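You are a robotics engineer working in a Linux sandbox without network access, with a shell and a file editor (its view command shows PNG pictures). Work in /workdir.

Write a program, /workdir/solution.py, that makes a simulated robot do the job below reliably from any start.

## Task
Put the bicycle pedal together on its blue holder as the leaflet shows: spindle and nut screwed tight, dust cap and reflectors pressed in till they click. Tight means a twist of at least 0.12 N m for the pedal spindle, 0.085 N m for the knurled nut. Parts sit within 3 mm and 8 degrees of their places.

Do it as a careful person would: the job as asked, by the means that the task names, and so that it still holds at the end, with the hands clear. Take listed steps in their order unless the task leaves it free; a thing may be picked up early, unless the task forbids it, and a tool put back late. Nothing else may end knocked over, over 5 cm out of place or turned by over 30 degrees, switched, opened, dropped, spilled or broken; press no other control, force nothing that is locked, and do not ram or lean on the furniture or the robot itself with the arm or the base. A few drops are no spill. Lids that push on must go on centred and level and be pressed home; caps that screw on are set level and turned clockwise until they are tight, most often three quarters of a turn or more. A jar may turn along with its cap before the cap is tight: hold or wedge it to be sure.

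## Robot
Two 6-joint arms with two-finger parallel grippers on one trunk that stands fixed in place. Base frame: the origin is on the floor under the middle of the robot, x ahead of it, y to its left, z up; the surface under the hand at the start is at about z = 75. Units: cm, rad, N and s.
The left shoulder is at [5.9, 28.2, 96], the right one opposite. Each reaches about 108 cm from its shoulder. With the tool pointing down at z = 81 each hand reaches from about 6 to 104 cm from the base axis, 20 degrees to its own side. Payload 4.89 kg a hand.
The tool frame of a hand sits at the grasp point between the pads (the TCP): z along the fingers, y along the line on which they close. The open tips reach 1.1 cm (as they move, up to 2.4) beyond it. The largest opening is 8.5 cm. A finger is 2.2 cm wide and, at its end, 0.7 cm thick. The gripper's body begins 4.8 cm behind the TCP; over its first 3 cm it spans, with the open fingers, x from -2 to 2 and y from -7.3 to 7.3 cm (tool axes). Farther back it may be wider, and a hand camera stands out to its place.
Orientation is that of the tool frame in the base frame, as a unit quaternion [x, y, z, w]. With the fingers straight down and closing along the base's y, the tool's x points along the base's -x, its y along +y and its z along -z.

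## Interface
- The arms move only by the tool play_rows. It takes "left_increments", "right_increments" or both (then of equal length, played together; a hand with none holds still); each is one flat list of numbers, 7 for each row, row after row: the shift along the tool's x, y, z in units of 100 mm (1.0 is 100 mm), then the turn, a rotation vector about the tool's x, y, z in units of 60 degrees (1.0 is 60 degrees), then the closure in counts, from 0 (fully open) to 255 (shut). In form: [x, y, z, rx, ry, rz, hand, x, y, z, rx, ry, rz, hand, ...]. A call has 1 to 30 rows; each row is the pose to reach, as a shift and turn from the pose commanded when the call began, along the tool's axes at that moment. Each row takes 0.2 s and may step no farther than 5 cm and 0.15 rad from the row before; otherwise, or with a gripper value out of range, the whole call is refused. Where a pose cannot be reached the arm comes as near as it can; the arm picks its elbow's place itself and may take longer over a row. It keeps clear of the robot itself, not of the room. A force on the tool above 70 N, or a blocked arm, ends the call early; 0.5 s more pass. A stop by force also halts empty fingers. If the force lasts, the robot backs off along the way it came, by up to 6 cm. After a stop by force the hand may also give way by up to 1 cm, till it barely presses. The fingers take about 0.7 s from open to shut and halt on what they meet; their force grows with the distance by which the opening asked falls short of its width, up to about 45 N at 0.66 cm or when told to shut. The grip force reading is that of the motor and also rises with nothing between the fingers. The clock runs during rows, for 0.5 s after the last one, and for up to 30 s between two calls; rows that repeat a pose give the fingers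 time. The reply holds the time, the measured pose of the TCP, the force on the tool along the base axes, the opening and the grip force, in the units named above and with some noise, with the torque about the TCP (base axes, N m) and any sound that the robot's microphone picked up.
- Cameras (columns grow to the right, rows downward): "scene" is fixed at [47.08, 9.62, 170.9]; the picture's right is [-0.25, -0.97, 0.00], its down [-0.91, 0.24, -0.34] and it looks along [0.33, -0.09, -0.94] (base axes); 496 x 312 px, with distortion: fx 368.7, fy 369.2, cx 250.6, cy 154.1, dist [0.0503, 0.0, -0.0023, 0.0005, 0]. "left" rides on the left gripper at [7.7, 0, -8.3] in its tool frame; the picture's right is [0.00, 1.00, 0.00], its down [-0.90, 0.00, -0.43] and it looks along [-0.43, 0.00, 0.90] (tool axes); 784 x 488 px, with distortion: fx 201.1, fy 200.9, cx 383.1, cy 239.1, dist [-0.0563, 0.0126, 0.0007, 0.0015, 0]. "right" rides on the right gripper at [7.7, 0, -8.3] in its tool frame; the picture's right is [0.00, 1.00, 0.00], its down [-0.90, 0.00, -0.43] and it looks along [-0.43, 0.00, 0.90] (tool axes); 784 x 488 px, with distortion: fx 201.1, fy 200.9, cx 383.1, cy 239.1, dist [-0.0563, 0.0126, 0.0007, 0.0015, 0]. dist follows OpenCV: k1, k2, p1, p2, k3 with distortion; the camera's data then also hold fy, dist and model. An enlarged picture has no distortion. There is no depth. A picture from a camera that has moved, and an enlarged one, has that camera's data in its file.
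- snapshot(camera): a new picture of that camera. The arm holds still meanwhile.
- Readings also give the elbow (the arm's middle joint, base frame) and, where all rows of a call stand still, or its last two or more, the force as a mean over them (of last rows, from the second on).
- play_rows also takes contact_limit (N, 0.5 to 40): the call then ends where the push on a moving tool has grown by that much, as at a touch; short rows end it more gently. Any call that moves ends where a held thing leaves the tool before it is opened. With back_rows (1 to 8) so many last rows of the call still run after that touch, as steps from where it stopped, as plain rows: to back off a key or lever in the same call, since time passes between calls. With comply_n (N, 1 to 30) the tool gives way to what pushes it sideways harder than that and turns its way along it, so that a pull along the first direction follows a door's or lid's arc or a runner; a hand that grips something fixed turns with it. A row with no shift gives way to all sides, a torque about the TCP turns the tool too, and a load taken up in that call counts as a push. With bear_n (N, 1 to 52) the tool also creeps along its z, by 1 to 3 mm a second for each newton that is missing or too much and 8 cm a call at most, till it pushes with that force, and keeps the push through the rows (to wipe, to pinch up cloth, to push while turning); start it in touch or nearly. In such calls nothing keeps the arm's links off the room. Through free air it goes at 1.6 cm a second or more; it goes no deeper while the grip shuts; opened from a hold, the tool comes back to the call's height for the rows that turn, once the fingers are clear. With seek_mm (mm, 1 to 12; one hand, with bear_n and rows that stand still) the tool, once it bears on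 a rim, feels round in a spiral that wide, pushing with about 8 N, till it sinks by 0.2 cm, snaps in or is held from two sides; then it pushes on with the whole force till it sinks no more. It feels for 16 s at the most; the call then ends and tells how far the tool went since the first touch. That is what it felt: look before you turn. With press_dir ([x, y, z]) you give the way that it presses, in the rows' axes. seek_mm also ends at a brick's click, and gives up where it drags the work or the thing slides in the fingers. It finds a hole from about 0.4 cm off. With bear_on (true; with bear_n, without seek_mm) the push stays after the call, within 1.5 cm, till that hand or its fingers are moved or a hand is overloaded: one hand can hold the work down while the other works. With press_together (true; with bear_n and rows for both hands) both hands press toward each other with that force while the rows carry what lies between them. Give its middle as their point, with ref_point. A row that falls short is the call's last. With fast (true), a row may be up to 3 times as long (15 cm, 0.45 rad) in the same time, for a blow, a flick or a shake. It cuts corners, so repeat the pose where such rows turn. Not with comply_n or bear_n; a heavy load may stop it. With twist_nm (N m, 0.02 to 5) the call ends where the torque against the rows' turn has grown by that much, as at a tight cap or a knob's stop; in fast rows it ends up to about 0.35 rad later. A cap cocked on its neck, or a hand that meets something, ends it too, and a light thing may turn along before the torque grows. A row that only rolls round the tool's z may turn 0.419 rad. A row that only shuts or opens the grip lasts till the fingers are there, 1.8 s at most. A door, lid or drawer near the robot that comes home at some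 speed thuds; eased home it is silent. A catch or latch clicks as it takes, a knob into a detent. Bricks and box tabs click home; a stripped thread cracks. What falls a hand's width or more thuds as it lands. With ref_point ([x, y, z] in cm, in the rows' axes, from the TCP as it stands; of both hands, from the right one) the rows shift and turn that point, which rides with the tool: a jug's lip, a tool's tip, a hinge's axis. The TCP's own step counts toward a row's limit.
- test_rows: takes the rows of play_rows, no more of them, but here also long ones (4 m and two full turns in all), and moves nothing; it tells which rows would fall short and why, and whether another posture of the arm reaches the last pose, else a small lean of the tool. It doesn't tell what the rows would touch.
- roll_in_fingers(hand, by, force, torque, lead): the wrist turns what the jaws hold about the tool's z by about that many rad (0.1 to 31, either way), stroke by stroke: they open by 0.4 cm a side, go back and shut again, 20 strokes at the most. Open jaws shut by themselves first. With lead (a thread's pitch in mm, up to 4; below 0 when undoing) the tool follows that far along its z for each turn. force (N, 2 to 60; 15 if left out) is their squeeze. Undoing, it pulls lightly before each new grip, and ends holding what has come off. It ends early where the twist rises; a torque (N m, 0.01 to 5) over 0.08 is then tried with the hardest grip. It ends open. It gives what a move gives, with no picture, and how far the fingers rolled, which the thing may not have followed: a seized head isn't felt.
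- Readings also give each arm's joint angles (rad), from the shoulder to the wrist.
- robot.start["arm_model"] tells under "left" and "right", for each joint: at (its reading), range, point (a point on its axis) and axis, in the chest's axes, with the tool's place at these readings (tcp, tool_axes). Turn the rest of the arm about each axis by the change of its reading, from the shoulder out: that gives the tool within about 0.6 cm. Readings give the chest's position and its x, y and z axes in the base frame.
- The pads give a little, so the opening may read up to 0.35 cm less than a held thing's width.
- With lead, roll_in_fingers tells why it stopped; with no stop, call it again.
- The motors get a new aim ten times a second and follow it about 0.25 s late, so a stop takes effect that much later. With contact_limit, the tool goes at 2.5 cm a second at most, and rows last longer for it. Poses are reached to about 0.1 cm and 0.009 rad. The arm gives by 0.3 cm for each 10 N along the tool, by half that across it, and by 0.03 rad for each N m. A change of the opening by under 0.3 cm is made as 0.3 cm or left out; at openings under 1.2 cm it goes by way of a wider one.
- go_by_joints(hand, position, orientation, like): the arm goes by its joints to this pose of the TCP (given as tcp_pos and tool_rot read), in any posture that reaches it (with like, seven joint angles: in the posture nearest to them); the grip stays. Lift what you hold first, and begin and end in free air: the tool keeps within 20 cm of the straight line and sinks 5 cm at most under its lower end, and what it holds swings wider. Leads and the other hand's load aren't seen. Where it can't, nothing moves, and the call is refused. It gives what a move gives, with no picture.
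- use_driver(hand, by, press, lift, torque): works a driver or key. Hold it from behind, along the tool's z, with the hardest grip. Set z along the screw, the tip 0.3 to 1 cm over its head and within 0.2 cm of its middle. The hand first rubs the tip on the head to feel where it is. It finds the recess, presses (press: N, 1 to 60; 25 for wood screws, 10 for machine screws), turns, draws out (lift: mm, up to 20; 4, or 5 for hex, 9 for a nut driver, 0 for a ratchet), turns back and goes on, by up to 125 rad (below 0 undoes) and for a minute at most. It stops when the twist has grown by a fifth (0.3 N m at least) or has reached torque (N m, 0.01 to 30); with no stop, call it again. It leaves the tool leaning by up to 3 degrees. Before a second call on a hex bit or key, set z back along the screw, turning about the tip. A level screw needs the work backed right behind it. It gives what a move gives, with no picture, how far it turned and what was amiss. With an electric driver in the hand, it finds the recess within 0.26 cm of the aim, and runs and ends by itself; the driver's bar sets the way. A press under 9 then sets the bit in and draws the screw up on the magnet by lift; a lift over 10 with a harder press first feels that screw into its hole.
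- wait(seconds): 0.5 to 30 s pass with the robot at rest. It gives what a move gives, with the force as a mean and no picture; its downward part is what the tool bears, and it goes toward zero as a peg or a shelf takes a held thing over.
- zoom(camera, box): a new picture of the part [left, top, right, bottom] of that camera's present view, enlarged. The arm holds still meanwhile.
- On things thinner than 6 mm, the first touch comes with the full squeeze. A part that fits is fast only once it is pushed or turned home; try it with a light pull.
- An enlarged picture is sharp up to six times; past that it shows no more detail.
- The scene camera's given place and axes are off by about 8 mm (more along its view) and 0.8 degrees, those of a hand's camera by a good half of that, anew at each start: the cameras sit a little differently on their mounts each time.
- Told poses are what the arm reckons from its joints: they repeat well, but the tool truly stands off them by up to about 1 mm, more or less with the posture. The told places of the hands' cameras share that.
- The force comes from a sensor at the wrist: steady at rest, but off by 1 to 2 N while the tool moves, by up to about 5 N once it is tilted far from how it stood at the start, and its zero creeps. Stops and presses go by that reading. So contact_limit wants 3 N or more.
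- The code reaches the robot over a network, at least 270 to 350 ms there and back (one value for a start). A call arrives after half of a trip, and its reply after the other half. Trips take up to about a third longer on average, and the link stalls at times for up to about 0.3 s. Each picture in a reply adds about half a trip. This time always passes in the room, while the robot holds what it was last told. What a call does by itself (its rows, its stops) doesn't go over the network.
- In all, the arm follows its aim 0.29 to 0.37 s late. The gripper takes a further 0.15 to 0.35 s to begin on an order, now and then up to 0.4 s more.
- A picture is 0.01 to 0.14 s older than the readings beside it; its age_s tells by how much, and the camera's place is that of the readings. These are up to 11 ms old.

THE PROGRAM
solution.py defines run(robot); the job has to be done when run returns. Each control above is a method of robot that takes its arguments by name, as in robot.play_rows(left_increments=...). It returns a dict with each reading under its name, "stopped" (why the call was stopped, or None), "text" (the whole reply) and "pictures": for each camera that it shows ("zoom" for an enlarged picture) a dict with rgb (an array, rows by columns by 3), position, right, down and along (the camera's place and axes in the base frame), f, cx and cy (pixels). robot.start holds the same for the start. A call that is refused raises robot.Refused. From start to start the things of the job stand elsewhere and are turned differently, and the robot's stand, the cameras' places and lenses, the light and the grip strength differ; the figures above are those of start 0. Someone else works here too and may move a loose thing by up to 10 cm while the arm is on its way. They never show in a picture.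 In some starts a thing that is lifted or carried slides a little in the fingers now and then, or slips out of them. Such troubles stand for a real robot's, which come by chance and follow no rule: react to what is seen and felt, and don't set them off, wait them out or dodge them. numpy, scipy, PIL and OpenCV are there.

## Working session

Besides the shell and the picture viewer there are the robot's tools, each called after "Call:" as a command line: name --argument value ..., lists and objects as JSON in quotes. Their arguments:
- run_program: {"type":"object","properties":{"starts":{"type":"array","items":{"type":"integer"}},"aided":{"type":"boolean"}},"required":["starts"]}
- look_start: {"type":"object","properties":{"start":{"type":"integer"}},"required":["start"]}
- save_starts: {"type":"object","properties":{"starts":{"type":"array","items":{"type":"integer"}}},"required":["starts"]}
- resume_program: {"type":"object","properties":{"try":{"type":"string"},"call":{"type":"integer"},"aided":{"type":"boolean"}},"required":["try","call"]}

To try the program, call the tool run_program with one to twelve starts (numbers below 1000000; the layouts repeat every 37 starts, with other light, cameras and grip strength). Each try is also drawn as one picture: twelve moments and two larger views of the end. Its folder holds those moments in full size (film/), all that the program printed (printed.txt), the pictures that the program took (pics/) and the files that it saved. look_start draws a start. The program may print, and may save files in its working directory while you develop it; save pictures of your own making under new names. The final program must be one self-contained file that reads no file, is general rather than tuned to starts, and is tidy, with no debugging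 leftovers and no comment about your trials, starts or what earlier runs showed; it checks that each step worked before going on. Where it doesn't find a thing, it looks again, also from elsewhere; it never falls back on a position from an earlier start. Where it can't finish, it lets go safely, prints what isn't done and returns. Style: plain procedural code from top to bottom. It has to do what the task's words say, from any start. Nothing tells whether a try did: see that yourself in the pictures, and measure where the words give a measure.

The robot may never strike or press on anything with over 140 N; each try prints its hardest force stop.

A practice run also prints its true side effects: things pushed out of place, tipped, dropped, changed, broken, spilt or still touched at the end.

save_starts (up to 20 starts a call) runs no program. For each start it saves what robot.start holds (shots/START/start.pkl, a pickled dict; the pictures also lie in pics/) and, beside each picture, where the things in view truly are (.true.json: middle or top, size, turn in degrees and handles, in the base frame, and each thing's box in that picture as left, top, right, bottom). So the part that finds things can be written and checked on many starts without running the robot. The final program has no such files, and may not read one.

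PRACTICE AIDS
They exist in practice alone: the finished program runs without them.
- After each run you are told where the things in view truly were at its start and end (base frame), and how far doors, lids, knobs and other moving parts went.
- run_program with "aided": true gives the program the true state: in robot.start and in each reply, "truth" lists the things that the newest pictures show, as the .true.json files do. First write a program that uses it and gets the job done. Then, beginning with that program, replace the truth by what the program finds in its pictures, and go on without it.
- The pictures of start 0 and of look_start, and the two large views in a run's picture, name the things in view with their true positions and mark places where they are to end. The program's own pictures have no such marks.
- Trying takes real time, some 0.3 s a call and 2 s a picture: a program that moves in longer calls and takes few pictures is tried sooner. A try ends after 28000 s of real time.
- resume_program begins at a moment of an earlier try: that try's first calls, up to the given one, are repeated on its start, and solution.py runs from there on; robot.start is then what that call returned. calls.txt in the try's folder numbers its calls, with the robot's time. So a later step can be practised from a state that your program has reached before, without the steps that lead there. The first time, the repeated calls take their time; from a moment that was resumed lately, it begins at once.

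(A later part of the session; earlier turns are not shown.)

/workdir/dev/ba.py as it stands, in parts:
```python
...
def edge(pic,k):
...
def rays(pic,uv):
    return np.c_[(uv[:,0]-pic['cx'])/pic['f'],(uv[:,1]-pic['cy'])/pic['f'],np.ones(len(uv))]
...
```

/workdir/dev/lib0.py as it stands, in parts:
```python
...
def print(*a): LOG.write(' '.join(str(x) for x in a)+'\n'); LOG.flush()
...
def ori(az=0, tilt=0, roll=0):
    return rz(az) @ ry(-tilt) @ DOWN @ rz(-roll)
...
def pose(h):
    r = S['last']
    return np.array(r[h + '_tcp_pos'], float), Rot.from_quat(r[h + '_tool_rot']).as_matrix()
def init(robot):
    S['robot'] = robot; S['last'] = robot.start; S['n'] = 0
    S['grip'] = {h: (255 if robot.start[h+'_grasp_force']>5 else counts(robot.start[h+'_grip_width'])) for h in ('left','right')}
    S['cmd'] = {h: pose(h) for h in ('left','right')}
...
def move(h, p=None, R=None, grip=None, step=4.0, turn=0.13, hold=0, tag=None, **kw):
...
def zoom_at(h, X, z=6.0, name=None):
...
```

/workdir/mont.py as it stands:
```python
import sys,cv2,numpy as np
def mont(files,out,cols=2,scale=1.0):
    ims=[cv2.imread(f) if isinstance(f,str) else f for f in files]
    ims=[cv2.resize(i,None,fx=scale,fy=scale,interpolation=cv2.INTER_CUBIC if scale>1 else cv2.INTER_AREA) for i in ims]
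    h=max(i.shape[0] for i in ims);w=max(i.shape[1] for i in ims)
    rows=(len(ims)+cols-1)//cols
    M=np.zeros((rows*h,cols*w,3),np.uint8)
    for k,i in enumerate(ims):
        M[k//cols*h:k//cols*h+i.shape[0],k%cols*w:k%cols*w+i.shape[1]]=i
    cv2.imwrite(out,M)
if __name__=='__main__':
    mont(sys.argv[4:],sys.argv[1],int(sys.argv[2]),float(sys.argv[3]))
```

View /workdir/pics/m.png

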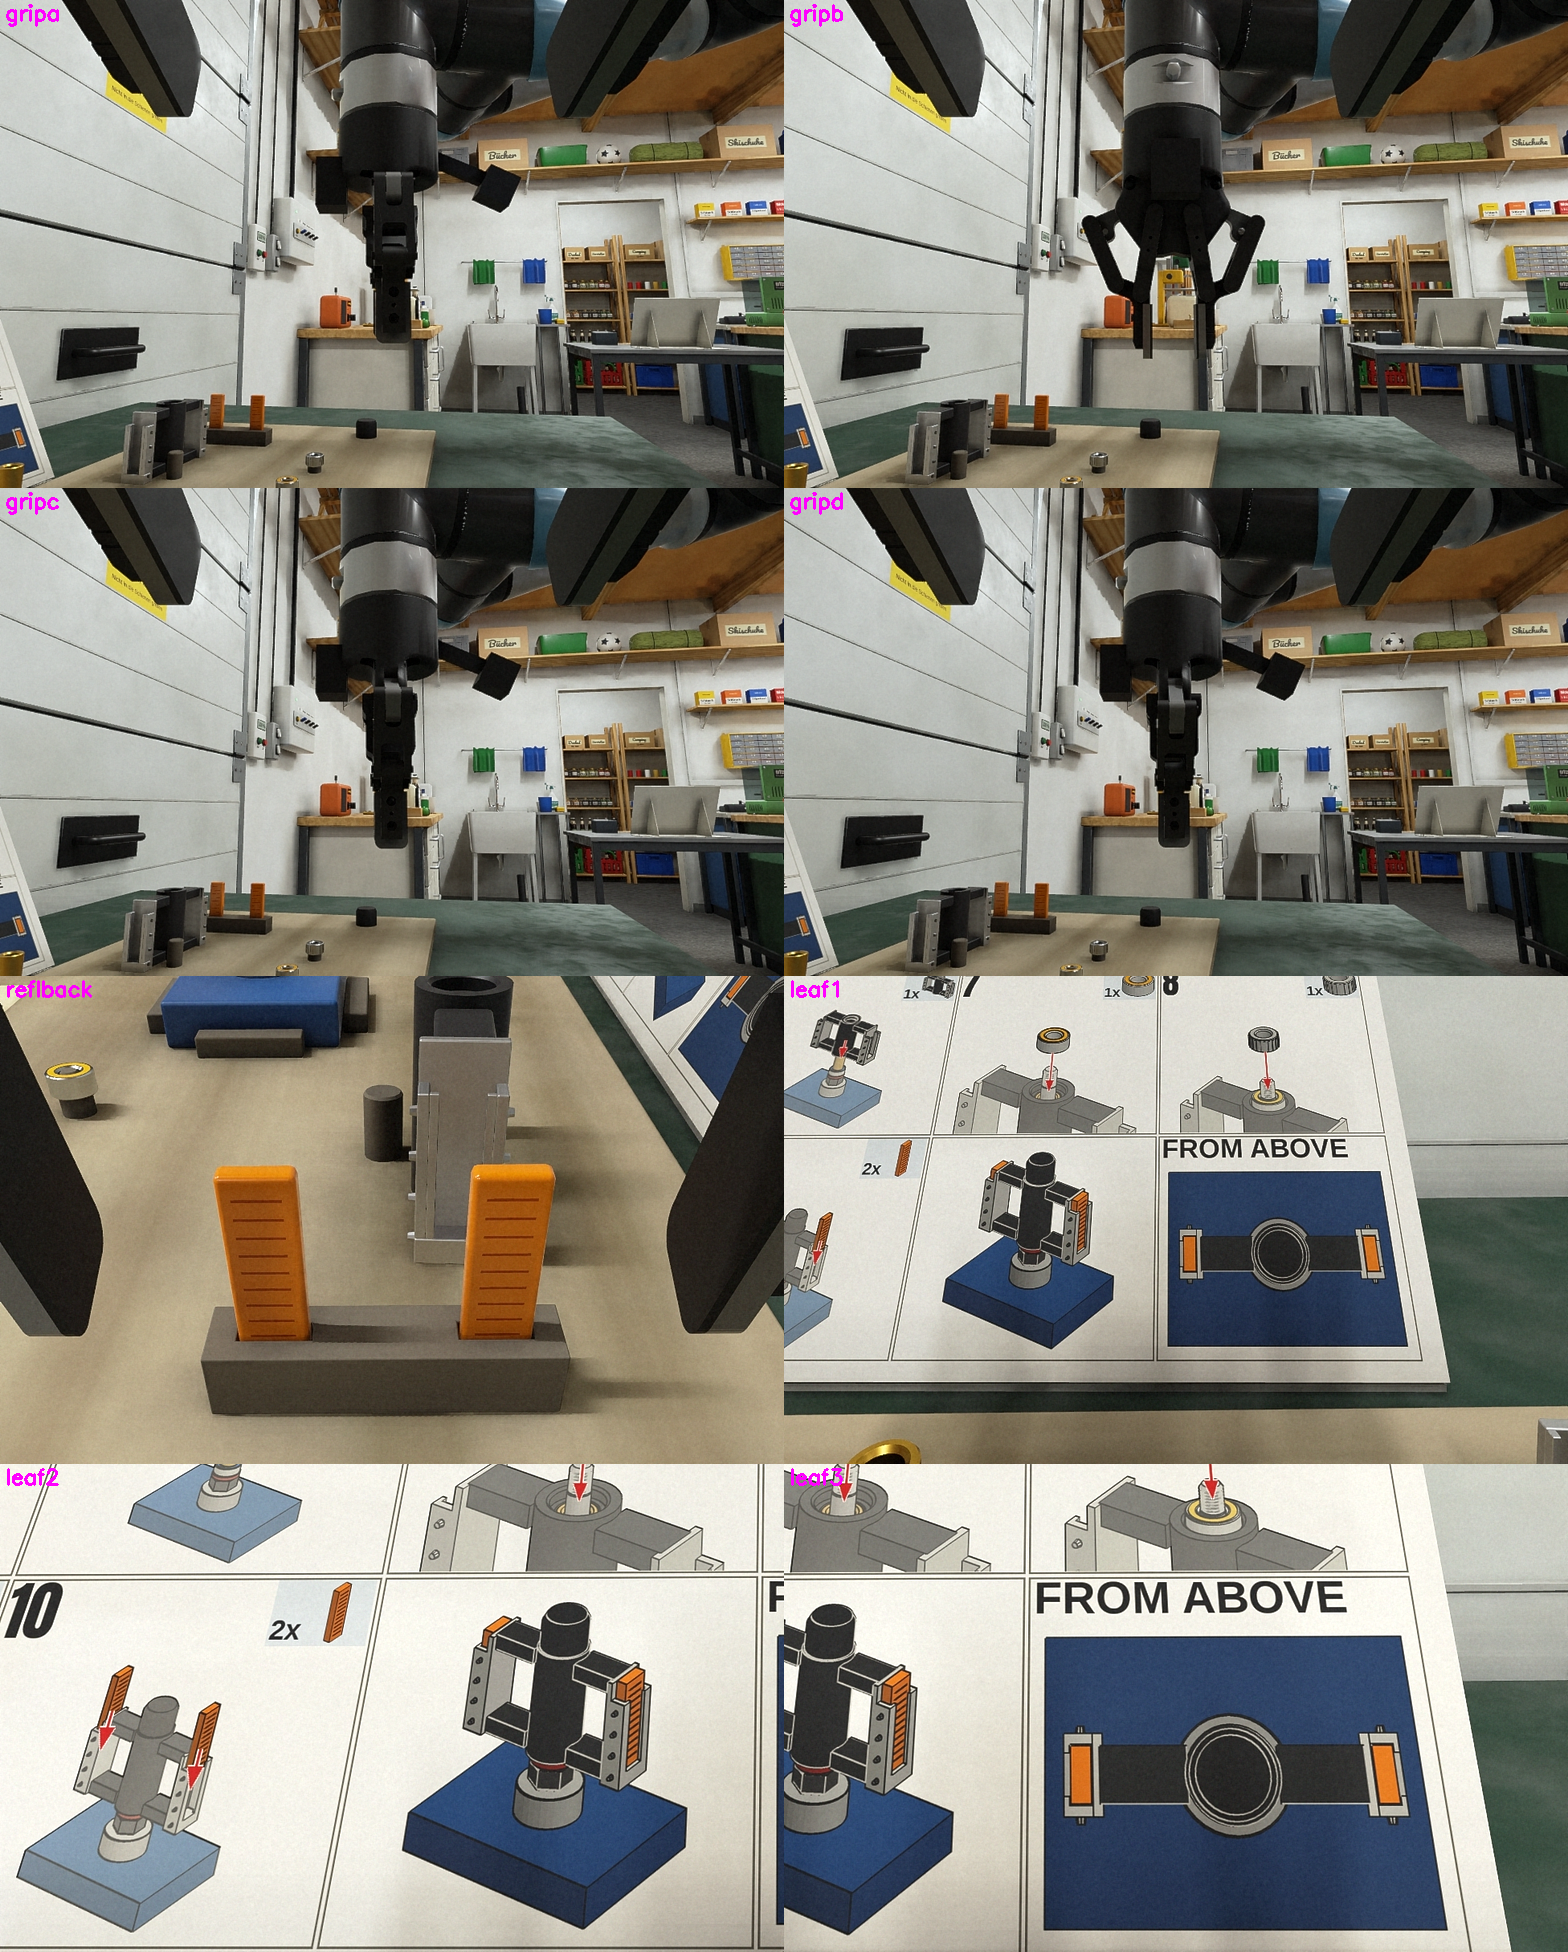

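```bash
cd /workdir; python3 - <<'E'
import pickle,cv2,numpy as np
from scipy.spatial.transform import Rotation as Rot
from mont import mont
ims=[]
for n,ax in (('gripa',0),('gripc',0),('gripb',1)):
    pic,(p,R)=pickle.load(open(f'runs/009_start0/{n}.pkl','rb'))
    C=np.array([pic['right'],pic['down'],pic['along']]).T
    c=pic['position']+C@[0.232,-0.377,-0.293]; C=C@Rot.from_rotvec(np.radians([-0.307,-0.121,-0.082])).as_matrix()
    s=30; a,z=np.meshgrid(np.arange(-9,11,1/s),np.arange(-20,4,1/s))
    X=p+a[...,None]*R[:,ax]+z[...,None]*R[:,2]
    q=(X-c)@C; u=q[...,0]/q[...,2]*pic['f']+pic['cx']; v=q[...,1]/q[...,2]*pic['f']+pic['cy']
    im=cv2.remap(pic['rgb'][...,::-1].copy(),u.astype('f'),v.astype('f'),1)
    im=(255*(im/255.)**0.6).astype(np.uint8)
    for k in range(-9,11): cv2.line(im,((k+9)*s,0),((k+9)*s,2000),(0,0,255) if k%5==0 else (0,160,0),1)
    for k in range(-20,4): cv2.line(im,(0,(k+20)*s),(2000,(k+20)*s),(0,0,255) if k%5==0 else (0,160,0),1)
    ims.append(im)
mont(ims,'pics/m.png',3,1)
import glob
a=[];b=[]
for f in glob.glob('shots/*/start.pkl'):
    st=pickle.load(open(f,'rb'))
    for h in ('left','right'):
        pic=st['pictures'][h]; R=Rot.from_quat(st[h+'_tool_rot']).as_matrix(); C=np.array([pic['right'],pic['down'],pic['along']]).T
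        a.append(R.T@(pic['position']-st[h+'_tcp_pos'])); b.append(R.T@C)
print(np.mean(a,0),np.std(a,0),np.mean(b,0).round(4))
E
```

```text
[ 7.68718366e+00 -5.17009788e-03 -8.36449925e+00] [0.04084448 0.04404958 0.01947606] [[-0.000e+00 -9.027e-01 -4.304e-01]
 [ 1.000e+00 -1.000e-04  2.000e-04]
 [-3.000e-04 -4.304e-01  9.027e-01]]
```

View /workdir/pics/m.png

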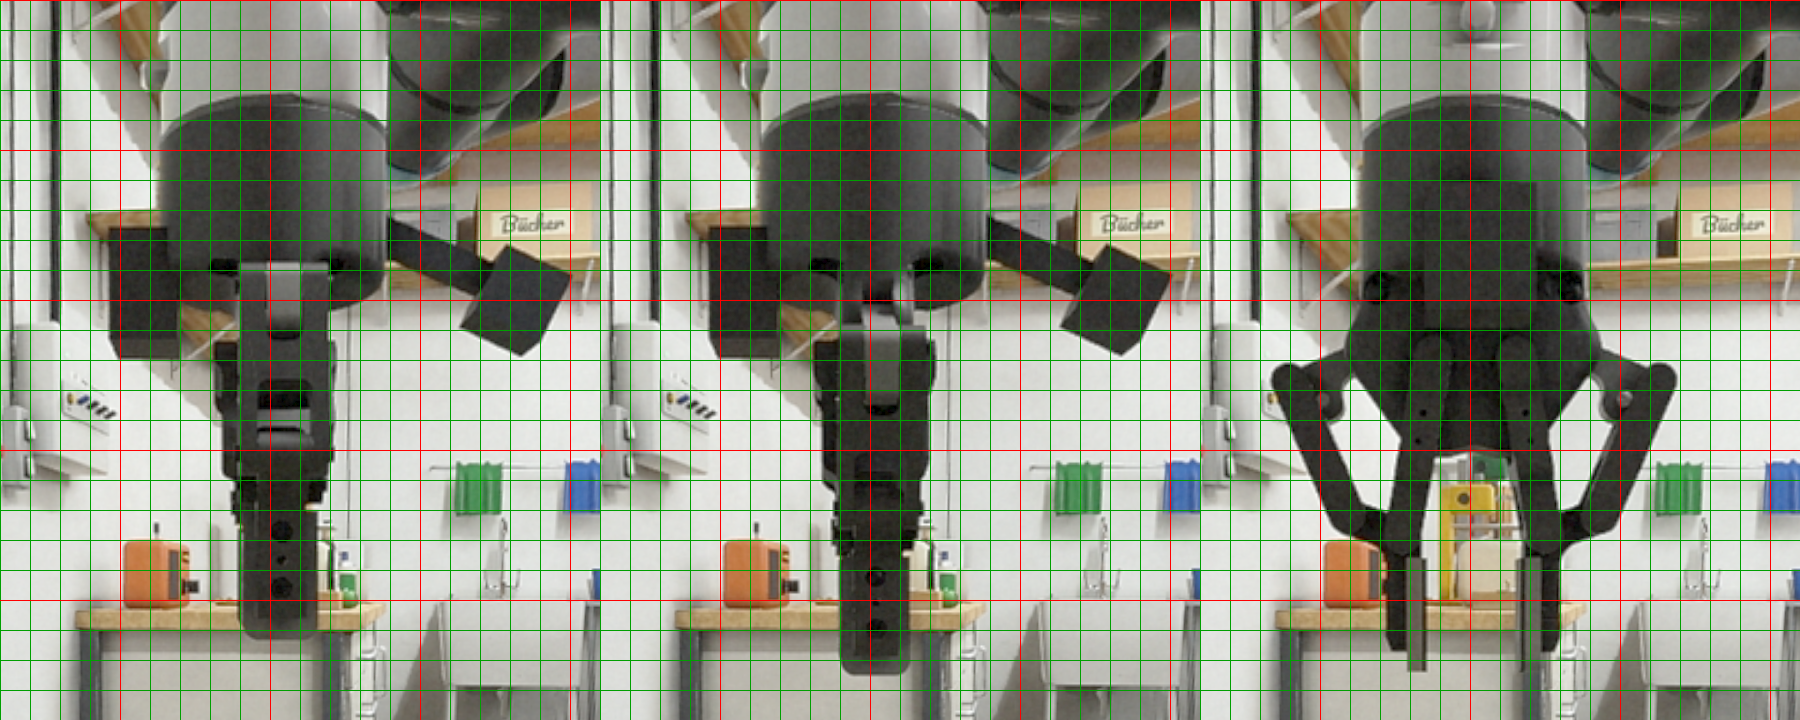

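```bash
cd /workdir; python3 - <<'E'
import pickle,numpy as np,glob
from scipy.spatial.transform import Rotation as Rot
np.set_printoptions(precision=3, suppress=True, linewidth=200)
a=np.radians(25.5); C0=np.array([[0, 1, 0], [-np.cos(a), 0, -np.sin(a)], [-np.sin(a), 0, np.cos(a)]]).T
for n in 'sp_lo sp_hi seal2 seal3 large2 sleeve3 body2 body3 small2 nut2 seal0 seal1 large0 large1 body0 body1 nut0 nut1'.split():
    pic,(p,R),w=pickle.load(open(f'runs/008_start0/{n}.pkl','rb'))
    C=np.array([pic['right'],pic['down'],pic['along']]).T
    print(n,R.T@(pic['position']-p),np.degrees(Rot.from_matrix(R.T@C@C0.T).as_rotvec()),pic['position'],p)
for s in (0,6,16,18):
    st=pickle.load(open(f'shots/{s}/start.pkl','rb'))
    D=pickle.load(open(f'runs/007_start{s}/cal.pkl','rb'))
    for h in ('left','right'):
        pic=st['pictures'][h]; R=Rot.from_quat(st[h+'_tool_rot']).as_matrix()
        x=[d[4][1].T@(d[3]['position']-d[4][0]) for d in D if d[0]==h]
        print(s,h,R.T@(pic['position']-st[h+'_tcp_pos']),np.mean(x,0),np.std(x,0))
E
```

```text
sp_lo [ 7.712  0.008 -8.397] [ 0.065 -0.052  0.102] [ 74.9  -22.75  93.21] [ 79.97 -13.98  87.98]
sp_hi [ 7.715 -0.006 -8.398] [ 0.064 -0.053  0.108] [ 74.91 -22.76  93.21] [ 79.97 -13.98  87.98]
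seal2 [ 7.715 -0.006 -8.398] [ 0.062 -0.053  0.11 ] [ 74.9  -22.75  93.21] [ 79.96 -13.97  87.98]
seal3 [ 7.716  0.003 -8.409] [ 0.064 -0.053  0.108] [ 74.89 -22.74  93.21] [ 79.96 -13.96  87.97]
large2 [ 7.716  0.003 -8.409] [ 0.061 -0.053  0.109] [ 74.9  -22.74  93.22] [ 79.97 -13.96  87.98]
sleeve3 [ 7.716  0.003 -8.409] [ 0.064 -0.053  0.108] [ 74.9  -22.76  93.22] [ 79.97 -13.98  87.98]
body2 [ 7.716  0.038 -8.363] [ 0.008 -0.019  0.132] [74.95 30.77 98.27] [80.01 22.01 93.06]
body3 [ 7.721  0.03  -8.365] [ 0.008 -0.021  0.132] [74.95 30.77 98.27] [80.02 22.01 93.06]
small2 [ 7.721  0.03  -8.365] [ 0.008 -0.019  0.132] [74.95 30.76 98.27] [80.02 22.   93.06]
nut2 [ 7.716  0.038 -8.363] [ 0.006 -0.017  0.129] [74.96 30.76 98.28] [80.02 22.   93.07]
seal0 [ 7.67   0.094 -8.357] [-0.002 -0.109  0.11 ] [66.6  26.17 83.52] [77.08 26.05 79.18]
seal1 [ 7.67   0.066 -8.375] [0.029 0.025 0.108] [73.74  8.87 96.21] [83.24  4.42 91.86]
large0 [ 7.67   0.071 -8.369] [ 0.058 -0.054  0.101] [75.81 33.03 83.54] [86.32 32.94 79.25]
large1 [ 7.706  0.059 -8.381] [ 0.019 -0.114  0.039] [73.71  8.85 96.4 ] [83.22  4.33 92.07]
body0 [ 7.705  0.032 -8.382] [ 0.029 -0.021  0.087] [ 91.49 -25.52  88.85] [ 92.2  -15.94  82.74]
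body1 [ 7.707  0.022 -8.323] [0.046 0.061 0.101] [ 83.91  -5.94 102.62] [83.93  3.68 96.61]
nut0 [ 7.705  0.03  -8.441] [ 0.101 -0.027  0.161] [ 74.69 -25.82  86.25] [ 77.83 -17.3   79.31]
nut1 [ 7.722  0.008 -8.363] [ 0.089 -0.015  0.156] [80.71 -4.96 99.26] [83.83  3.57 92.4 ]
0 left [ 7.727  0.07  -8.385] [ 7.711  0.043 -8.388] [0.041 0.038 0.024]
0 right [ 7.71 -0.05 -8.37] [ 7.697 -0.018 -8.382] [0.025 0.037 0.037]
6 left [ 7.65 -0.03 -8.35] [ 7.641 -0.005 -8.365] [0.047 0.032 0.021]
6 right [ 7.643  0.031 -8.375] [ 7.661  0.015 -8.341] [0.039 0.031 0.028]
16 left [ 7.76   0.061 -8.38 ] [ 7.737  0.012 -8.379] [0.022 0.056 0.026]
16 right [ 7.703 -0.02  -8.385] [ 7.696 -0.027 -8.359] [0.029 0.03  0.022]
18 left [ 7.693  0.095 -8.405] [ 7.708  0.046 -8.365] [0.035 0.039 0.014]
18 right [ 7.703 -0.063 -8.365] [ 7.701 -0.012 -8.359] [0.026 0.032 0.021]
```

```bash
cd /workdir/dev; cat > e7.py <<'E'
def run(robot):
    init(robot)
    h='left'
    P=np.array([83,5,90.]); R=ori(-25,15)
    move(h,P,R,tag='a')
    D=[]
    for ax in range(3):
        for d in [.02,.02,.02,.02,.05,-.02,-.02,-.02,-.02,-.05]:
            P[ax]+=d; r=move(h,P,R); pic=zoom_at(h,[84,4,79.8],6)
            D.append((P.copy(),pose(h),pic,r[h+'_joint angles']))
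    for k in range(6):
        P[2]-=0.6; r=move(h,P,R,step=0.3); pic=zoom_at(h,[84,4,79.8],6)
        D.append((P.copy(),pose(h),pic,r[h+'_joint angles']))
    pickle.dump(D,open('small.pkl','wb'))
E
cat lib0.py e7.py > ../solution.py
```

```text
(no output)
```

Call:
run_program --starts '[0]'

```text
start 0: the program ran to its end; ended at 67 s after 73 calls; force stops 0; side effects: none; picture: runs/010_start0/film.png
truly, at the start (base frame, cm): seal ring middle [78.0, 26.0, 77.4], turned -90.0 degrees; large bearing middle [87.0, 33.0, 77.4], turned -90.0 degrees; spacer sleeve middle [92.5, 2.4, 78.7], turned -162.0 degrees; pedal body middle [92.3, -15.6, 79.2], turned 86.0 degrees; small bearing middle [78.0, -9.0, 77.4], turned -90.0 degrees; pedal spindle middle [87.0, 19.0, 82.0], turned -90.0 degrees; knurled nut middle [78.0, -17.0, 77.2], turned -90.0 degrees; dust cap middle [75.7, -31.9, 77.2], turned -161.0 degrees; pedal reflector middle [87.5, -26.0, 79.1], turned -90.0 degrees; pedal reflector middle [92.5, -26.0, 79.1], turned -90.0 degrees; pedal holder middle [84.0, 4.0, 78.0], turned -90.0 degrees; pedal project board middle [84.0, 4.0, 76.7], turned -90.0 degrees
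truly, at the end (base frame, cm): seal ring middle [78.0, 26.0, 77.4], turned -90.0 degrees; large bearing middle [87.0, 33.0, 77.4], turned -90.0 degrees; spacer sleeve middle [92.5, 2.4, 78.7], turned -162.0 degrees; pedal body middle [92.3, -15.6, 79.2], turned 86.0 degrees; small bearing middle [78.0, -9.0, 77.4], turned -90.0 degrees; pedal spindle middle [87.0, 19.0, 82.0], turned -90.0 degrees; knurled nut middle [78.0, -17.0, 77.2], turned -90.0 degrees; dust cap middle [75.7, -31.9, 77.2], turned -161.0 degrees; pedal reflector middle [87.5, -26.0, 79.1], turned -90.0 degrees; pedal reflector middle [92.5, -26.0, 79.1], turned -90.0 degrees; pedal holder middle [84.0, 4.0, 78.0], turned -90.0 degrees; pedal project board middle [84.0, 4.0, 76.7], turned -90.0 degrees; pedal leaflet middle [112.5, 7.5, 88.3], turned -91.0 degrees
```

```bash
cd /workdir/dev; d=$(ls ../runs | tail -1); python3 - <<E
from ba import *
D=pickle.load(open('../runs/$d/small.pkl','rb'))
dR=Rot.from_rotvec(np.radians([-0.307,-0.121,-0.082])).as_matrix()
a=np.radians(25.5); C0=np.array([[0, 1, 0], [-np.cos(a), 0, -np.sin(a)], [-np.sin(a), 0, np.cos(a)]]).T
for P,(p,R),pic,q in D:
    C=np.array([pic['right'],pic['down'],pic['along']]).T
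    tcp=pic['position']-C@C0.T@[7.7,0,-8.37]
    c=pic['position']+C@[0.232,-0.377,-0.293]; w=rays(pic,edge(pic,'boss'))@(C@dR).T
    X=(c+w*((79.835-c[2])/w[:,2])[:,None])[:,:2]
    s=np.linalg.lstsq(np.c_[2*X,np.ones(len(X))],(X**2).sum(1),rcond=None)[0]
    print('cmd',(P-[83,5,90])*10,'read-cmd',((p-P)*10).round(1),'cam-cmd',((tcp-P)*10).round(1),'boss',((s[:2]-[84,4])*10).round(2),q)
E
```

```text
cmd [0.2 0.  0. ] read-cmd [-0.5  0.   0.1] cam-cmd [-0.4  0.5  0.5] boss [-0.24  1.07] [0.279, 0.836, 0.0, 1.091, 2.189, 1.532, -0.154]
cmd [0.4 0.  0. ] read-cmd [ 0.1 -0.3  0.2] cam-cmd [0.5 0.3 0.3] boss [-0.16  1.18] [0.279, 0.84, 0.0, 1.086, 2.187, 1.532, -0.154]
cmd [0.6 0.  0. ] read-cmd [-0.2 -0.3  0.2] cam-cmd [0.3 0.3 0.5] boss [-0.07  1.12] [0.279, 0.84, 0.0, 1.087, 2.187, 1.532, -0.154]
cmd [0.8 0.  0. ] read-cmd [-0.4 -0.3  0.2] cam-cmd [0.1 0.3 0.5] boss [-0.06  1.1 ] [0.279, 0.84, 0.0, 1.087, 2.187, 1.532, -0.154]
cmd [1.3 0.  0. ] read-cmd [-0.3  0.7  0.2] cam-cmd [-0.2  1.3  0.3] boss [-0.21  1.27] [0.279, 0.838, 0.0, 1.087, 2.187, 1.532, -0.155]
cmd [1.1 0.  0. ] read-cmd [-0.1  0.6  0.2] cam-cmd [-0.   1.3  0.3] boss [-0.16  1.28] [0.279, 0.838, 0.0, 1.087, 2.187, 1.532, -0.155]
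cmd [0.9 0.  0. ] read-cmd [0.1 0.6 0.2] cam-cmd [0.2 1.3 0.3] boss [-0.19  1.29] [0.279, 0.838, 0.0, 1.087, 2.187, 1.532, -0.155]
cmd [0.7 0.  0. ] read-cmd [0.3 0.6 0.2] cam-cmd [0.4 1.3 0.3] boss [-0.19  1.29] [0.279, 0.838, 0.0, 1.087, 2.187, 1.532, -0.155]
cmd [0.5 0.  0. ] read-cmd [0.5 0.6 0.2] cam-cmd [0.6 1.3 0.3] boss [-0.18  1.28] [0.279, 0.838, 0.0, 1.087, 2.187, 1.532, -0.155]
cmd [0. 0. 0.] read-cmd [-0.4  0.2  0.2] cam-cmd [-0.   0.5  0.2] boss [-0.41  0.85] [0.279, 0.836, 0.0, 1.091, 2.189, 1.532, -0.154]
cmd [0.  0.2 0. ] read-cmd [-0.3  0.1  0.1] cam-cmd [-0.   0.3  0.3] boss [-0.37  0.86] [0.279, 0.836, 0.0, 1.091, 2.189, 1.532, -0.154]
cmd [0.  0.4 0. ] read-cmd [-0.3 -0.1  0.1] cam-cmd [-0.   0.1  0.3] boss [-0.36  0.86] [0.279, 0.836, 0.0, 1.091, 2.189, 1.532, -0.154]
cmd [0.  0.6 0. ] read-cmd [0.2 0.7 0.1] cam-cmd [0.3 1.2 0.2] boss [-0.4   1.21] [0.278, 0.836, 0.0, 1.091, 2.189, 1.532, -0.155]
cmd [0.  0.8 0. ] read-cmd [0.2 0.4 0.1] cam-cmd [0.3 1.  0.2] boss [-0.35  1.23] [0.278, 0.836, 0.0, 1.091, 2.189, 1.532, -0.155]
cmd [0.  1.3 0. ] read-cmd [ 0.2 -0.1  0.1] cam-cmd [0.3 0.5 0.2] boss [-0.36  1.23] [0.278, 0.836, 0.0, 1.091, 2.189, 1.532, -0.155]
cmd [0.  1.1 0. ] read-cmd [0.2 0.1 0.1] cam-cmd [0.3 0.7 0.2] boss [-0.35  1.23] [0.278, 0.836, 0.0, 1.091, 2.189, 1.532, -0.155]
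cmd [0.  0.9 0. ] read-cmd [0.2 0.3 0.1] cam-cmd [0.3 0.9 0.2] boss [-0.36  1.22] [0.278, 0.836, 0.0, 1.091, 2.189, 1.532, -0.155]
cmd [0.  0.7 0. ] read-cmd [0.2 0.5 0.1] cam-cmd [0.3 1.1 0.2] boss [-0.38  1.22] [0.278, 0.836, 0.0, 1.091, 2.189, 1.532, -0.155]
cmd [0.  0.5 0. ] read-cmd [0.2 0.7 0.1] cam-cmd [0.3 1.3 0.2] boss [-0.38  1.24] [0.278, 0.836, 0.0, 1.091, 2.189, 1.532, -0.155]
cmd [0. 0. 0.] read-cmd [-0.2  0.2  0.3] cam-cmd [-0.   0.6  0.1] boss [-0.5   1.04] [0.279, 0.836, 0.0, 1.091, 2.189, 1.532, -0.154]
cmd [0.  0.  0.2] read-cmd [-0.2  0.2  0.1] cam-cmd [-0.   0.6 -0.1] boss [-0.51  1.  ] [0.279, 0.836, 0.0, 1.091, 2.189, 1.532, -0.154]
cmd [0.  0.  0.4] read-cmd [-0.2  0.3 -0.1] cam-cmd [-0.   0.6 -0.3] boss [-0.52  1.03] [0.279, 0.836, 0.0, 1.091, 2.189, 1.532, -0.154]
cmd [0.  0.  0.6] read-cmd [-0.1  0.2  0.6] cam-cmd [0.1 0.7 0.6] boss [-0.38  1.13] [0.279, 0.836, 0.0, 1.089, 2.187, 1.532, -0.154]
cmd [0.  0.  0.8] read-cmd [-0.2  0.2  0.4] cam-cmd [0.1 0.7 0.4] boss [-0.34  1.11] [0.279, 0.836, 0.0, 1.089, 2.187, 1.532, -0.154]
cmd [0.  0.  1.3] read-cmd [-0.1  0.2 -0.1] cam-cmd [ 0.1  0.7 -0.1] boss [-0.34  1.13] [0.279, 0.836, 0.0, 1.089, 2.187, 1.532, -0.154]
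cmd [0.  0.  1.1] read-cmd [-0.1  0.2  0.1] cam-cmd [0.1 0.7 0.1] boss [-0.35  1.12] [0.279, 0.836, 0.0, 1.089, 2.187, 1.532, -0.154]
cmd [0.  0.  0.9] read-cmd [-0.1  0.2  0.3] cam-cmd [0.1 0.7 0.2] boss [-0.4   1.15] [0.279, 0.836, 0.0, 1.089, 2.187, 1.532, -0.154]
cmd [0.  0.  0.7] read-cmd [-0.1  0.2  0.5] cam-cmd [0.1 0.7 0.5] boss [-0.34  1.12] [0.279, 0.836, 0.0, 1.089, 2.187, 1.532, -0.154]
cmd [0.  0.  0.5] read-cmd [-0.2  0.2  0.7] cam-cmd [0.1 0.7 0.7] boss [-0.35  1.11] [0.279, 0.836, 0.0, 1.089, 2.187, 1.532, -0.154]
cmd [0. 0. 0.] read-cmd [-0.1  0.2  0.1] cam-cmd [-0.   0.8  0.2] boss [-0.48  1.18] [0.279, 0.836, 0.0, 1.091, 2.189, 1.532, -0.154]
cmd [ 0.  0. -6.] read-cmd [-0.3  0.2  0.3] cam-cmd [0.1 0.9 0.1] boss [-0.45  1.27] [0.279, 0.843, 0.0, 1.096, 2.199, 1.532, -0.154]
cmd [  0.   0. -12.] read-cmd [-0.1  0.2  0.5] cam-cmd [-0.   0.7  0.4] boss [-0.5   1.03] [0.279, 0.848, 0.0, 1.101, 2.211, 1.532, -0.154]
cmd [  0.   0. -18.] read-cmd [0.  0.1 0.3] cam-cmd [0.1 0.6 0.5] boss [-0.4   0.93] [0.279, 0.853, 0.0, 1.107, 2.222, 1.532, -0.154]
cmd [  0.   0. -24.] read-cmd [-0.1  0.4  0.1] cam-cmd [0.1 0.7 0.4] boss [-0.23  0.89] [0.279, 0.86, 0.0, 1.112, 2.234, 1.532, -0.154]
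cmd [  0.   0. -30.] read-cmd [0.  0.3 0.2] cam-cmd [-0.1  0.7  0.1] boss [-0.79  1.07] [0.279, 0.866, 0.0, 1.117, 2.244, 1.532, -0.154]
cmd [  0.   0. -36.] read-cmd [-0.2  0.5  0.4] cam-cmd [0.4 0.6 0.5] boss [-0.02  0.88] [0.279, 0.873, 0.0, 1.122, 2.255, 1.532, -0.154]
```

```bash
cd /workdir; ls; ls dev runs; cat dev/lib0.py; cat dev/ba.py; nproc; free -g
```

```text
dev
mont.py
pics
pk.py
runs
shots
solution.py
start0
tab.py
dev:
ba.py
e1.py
e2.py
e3.py
e4.py
e5.py
e6.py
e7.py
lib0.py

runs:
002_start0
003_start19
004_start0
005_start0
006_start0
007_start0
007_start16
007_start18
007_start6
008_start0
009_start0
010_start0
import numpy as np, cv2, pickle
from scipy.spatial.transform import Rotation as Rot
np.set_printoptions(precision=3, suppress=True, linewidth=200)
S = {}
LOG=open('log.txt','w')
def print(*a): LOG.write(' '.join(str(x) for x in a)+'\n'); LOG.flush()
DOWN = np.diag([-1.0, 1.0, -1.0])
def rz(a): return Rot.from_euler('z', a, degrees=True).as_matrix()
def ry(a): return Rot.from_euler('y', a, degrees=True).as_matrix()
def ori(az=0, tilt=0, roll=0):
    return rz(az) @ ry(-tilt) @ DOWN @ rz(-roll)
def call(name, **kw):
    r = getattr(S['robot'], name)(**kw)
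    if 'left_tcp_pos' in r: S['last'] = r
    S['n'] = S.get('n', 0) + 1
    return r
def pose(h):
    r = S['last']
    return np.array(r[h + '_tcp_pos'], float), Rot.from_quat(r[h + '_tool_rot']).as_matrix()
def init(robot):
    S['robot'] = robot; S['last'] = robot.start; S['n'] = 0
    S['grip'] = {h: (255 if robot.start[h+'_grasp_force']>5 else counts(robot.start[h+'_grip_width'])) for h in ('left','right')}
    S['cmd'] = {h: pose(h) for h in ('left','right')}
def sync(h): S['cmd'][h] = pose(h)
def counts(w): return float(np.clip(255 * (1 - w / 8.5), 0, 255))
def show(h, r, tag=''):
    p, R = pose(h)
    keep = [l for l in r['text'].split('\n') if not l.startswith(('left_', 'right_', 'chest', 'time_s','left joints','right joints'))]
    print(f"#{S['n']} t={r['time_s']:.1f} {tag} p={p} e={p-S['cmd'][h][0]} er={np.degrees(Rot.from_matrix(R@S['cmd'][h][1].T).as_rotvec()).round(1)} F={np.array(r[h+'_force'])} M={np.array(r[h+'_moment'])} w={r[h+'_grip_width']} g={r[h+'_grasp_force']} {str(r['stopped'])[:60]} {[k[:90] for k in keep if not k.startswith('stopped')]}")
def move(h, p=None, R=None, grip=None, step=4.0, turn=0.13, hold=0, tag=None, **kw):
    p0, R0 = S['cmd'][h]
    p = p0 if p is None else np.array(p, float)
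    R = R0 if R is None else R
    if grip is not None: S['grip'][h] = grip
    d = R0.T @ (p - p0); w = Rot.from_matrix(R0.T @ R).as_rotvec()
    n = int(max(1, np.ceil(np.linalg.norm(d) / step), np.ceil(np.linalg.norm(w) / turn)))
    if n + hold > 30:
        f = (30 - hold) / n * 0.9
        move(h, p0 + f * (p - p0), R0 @ Rot.from_rotvec(w * f).as_matrix(), step=step, turn=turn, **kw)
        return move(h, p, R, step=step, turn=turn, hold=hold, tag=tag, **kw)
    rows = []
    for i in list(range(1, n + 1)) + [n] * hold:
        rows += list(d * i / n / 10) + list(w * i / n / (np.pi / 3)) + [S['grip'][h]]
    r = call('play_rows', **{h + '_increments': [float(x) for x in rows]}, **kw)
    S['cmd'][h] = pose(h) if r['stopped'] else (p, R)
    if tag is not None: show(h, r, tag)
    return r
def still(h, grip=None, n=1, tag=None, **kw):
    if grip is not None: S['grip'][h] = grip
    r = call('play_rows', **{h + '_increments': [0, 0, 0, 0, 0, 0, float(S['grip'][h])] * n}, **kw)
    if tag is not None: show(h, r, tag)
    return r
def campose(h):
    p, R = pose(h)
    a = np.arctan2(0.43, 0.903)
    C = np.array([[0, 1, 0], [-np.cos(a), 0, -np.sin(a)], [-np.sin(a), 0, np.cos(a)]]).T
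    return p + R @ [7.7, 0, -8.3], R @ C
def zoom_at(h, X, z=6.0, name=None):
    c, C = campose(h)
    q = C.T @ (np.array(X) - c); x, y = q[:2] / q[2]
    r2 = x * x + y * y; k = 1 - 0.0563 * r2 + 0.0126 * r2 * r2
    u, v = 383.1 + 201.1 * x * k, 239.1 + 200.9 * y * k
    w, hh = 392 / z, 244 / z
    u = np.clip(u, w, 784 - w); v = np.clip(v, hh, 488 - hh)
    r = call('zoom', camera=h, box=[int(round(t)) for t in (u - w, v - hh, u + w, v + hh)])
    pic = r['pictures']['zoom']
    if name: pickle.dump((pic, pose(h), S['last'].get(h + '_grip_width')), open(name + '.pkl', 'wb'))
    return pic
def truth(r=None):
    T = {}
    for t in (r or S['robot'].start)['truth']:
        T.setdefault(t['name'], []).append(t)
    return T

def tr(name):
    r = call('snapshot', camera='scene')
    print('   truth', [(t['name'], t['centre'], t['yaw'], t['tilt'], t['foot_top_z']) for t in r['truth'] if any(n in t['name'] for n in name.split(','))])
def joints(h, p, R):
    """stretch of the arm (cm), wrist bend and wrist roll"""
    s = 1 if h == 'left' else -1
    d = np.array(p) - 24.2 * R[:, 2] - [6, 42 * s, 96]
    az = np.arctan2(d[1], d[0]) + s * np.arcsin(13.4 / np.hypot(d[0], d[1]))
    n = np.array([-np.sin(az), np.cos(az), 0])
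    a5 = np.cross(R[:, 2], n); a5 /= np.linalg.norm(a5)
    w = d - 10 * a5; w = w - n * (w @ n)
    roll = np.arctan2(a5 @ R[:, 1], -a5 @ R[:, 0])
    return np.linalg.norm(w), np.arccos(R[:, 2] @ n), roll
import pickle,cv2,numpy as np,sys
from scipy.optimize import least_squares
from scipy.spatial.transform import Rotation as Rot
from scipy.ndimage import map_coordinates, gaussian_filter1d
np.set_printoptions(precision=3, suppress=True, linewidth=200)
def feat(rgb,k):
    r,g,b=[rgb[...,i].astype(np.float32) for i in range(3)]
    return {'boss':r-b,'blue':b-r,'yellow':(r+g)/2-b}[k]
def edge(pic,k):
    f=feat(pic['rgb'],k); r,g,b=[pic['rgb'][...,i].astype(np.float32) for i in range(3)]
    if k=='boss': m=(b-r)/(b+r+1)<0.2
    elif k=='blue': m=(b-r)/(b+r+1)>0.2
    else: m=(r-b)/(b+r+1)>0.45
    cs,_=cv2.findContours(m.astype(np.uint8),cv2.RETR_LIST,cv2.CHAIN_APPROX_NONE)
    best=None
    for c in cs:
        if len(c)<100: continue
        e=cv2.fitEllipse(c); a=np.pi*e[1][0]*e[1][1]/4
        if abs(cv2.contourArea(c)/a-1)<0.03 and np.hypot(e[0][0]-392,e[0][1]-244)<120 and (best is None or a>best[0]): best=a,e
    e=best[1]; t=np.linspace(0,2*np.pi,120,endpoint=False); A=np.radians(e[2]); Q=np.array([[np.cos(A),-np.sin(A)],[np.sin(A),np.cos(A)]])
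    P=np.array(e[0])+(np.c_[e[1][0]/2*np.cos(t),e[1][1]/2*np.sin(t)])@Q.T
    N=np.c_[np.cos(t)/e[1][0],np.sin(t)/e[1][1]]@Q.T; N/=np.linalg.norm(N,axis=1)[:,None]
    s=np.arange(-6,6.01,.25); X=P[:,None]+s[None,:,None]*N[:,None]
    v=map_coordinates(f,[X[...,1],X[...,0]],order=1); g=-gaussian_filter1d(v,4,axis=1,order=1)
    i=np.clip(g.argmax(1),1,len(s)-2); j=np.arange(len(t)); a,b,c=g[j,i-1],g[j,i],g[j,i+1]
    o=s[i]+.25*(a-c)/(2*(a-2*b+c)-1e-9)
    return P+o[:,None]*N
def rays(pic,uv):
    return np.c_[(uv[:,0]-pic['cx'])/pic['f'],(uv[:,1]-pic['cy'])/pic['f'],np.ones(len(uv))]
if __name__=='__main__':
  for st in (0,6,16,18):
    D=pickle.load(open(f'../runs/007_start{st}/cal.pkl','rb'))
    for h in ('left','right'):
        obs=[]
        for hh,k,X,pic,ps,q,cmd in D:
            if hh!=h: continue
            try: uv=edge(pic,'boss' if k==0 else 'blue' if h=='left' else 'yellow')
            except Exception as e: print('skip'); continue
            C=np.array([pic['right'],pic['down'],pic['along']]).T
            obs.append((k,X,pic['position'],C,rays(pic,uv),ps))
        T0=[[o[1] for o in obs if o[0]==k][0] for k in (0,1)]
        def res(x,per=False):
            dR=Rot.from_rotvec(x[3:6]).as_matrix(); out=[]
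            for k,X,c,C,d,ps in obs:
                T=T0[k]+x[6+4*k:9+4*k]; rad=x[9+4*k]
                c2=c+C@x[:3]; w=d@(C@dR).T
                P=c2+w*((T[2]-c2[2])/w[:,2])[:,None]
                e=P[:,:2]-T[:2]; n=np.linalg.norm(e,axis=1)
                if per:
                    out.append(np.linalg.lstsq(np.c_[e/n[:,None],np.ones(len(n))],n-rad,rcond=None)[0])
                else: out.append(n-rad)
            return np.array(out) if per else np.concatenate(out)
        x=np.zeros(14); x[9]=1.6;x[13]=0.9
        s=least_squares(res,x); s=least_squares(res,s.x,loss='soft_l1',f_scale=0.01); x=s.x
        print(st,h,'cam',x[:3],np.degrees(x[3:6]),'boss',x[6:10],'ring',x[10:14],'rms',np.std(s.fun).round(4))
        print(np.round(res(x,True).T*10,2))
2
               total        used        free      shared  buff/cache   available
Mem:               3           0           3           0           0           3
Swap:              0           0           0
```

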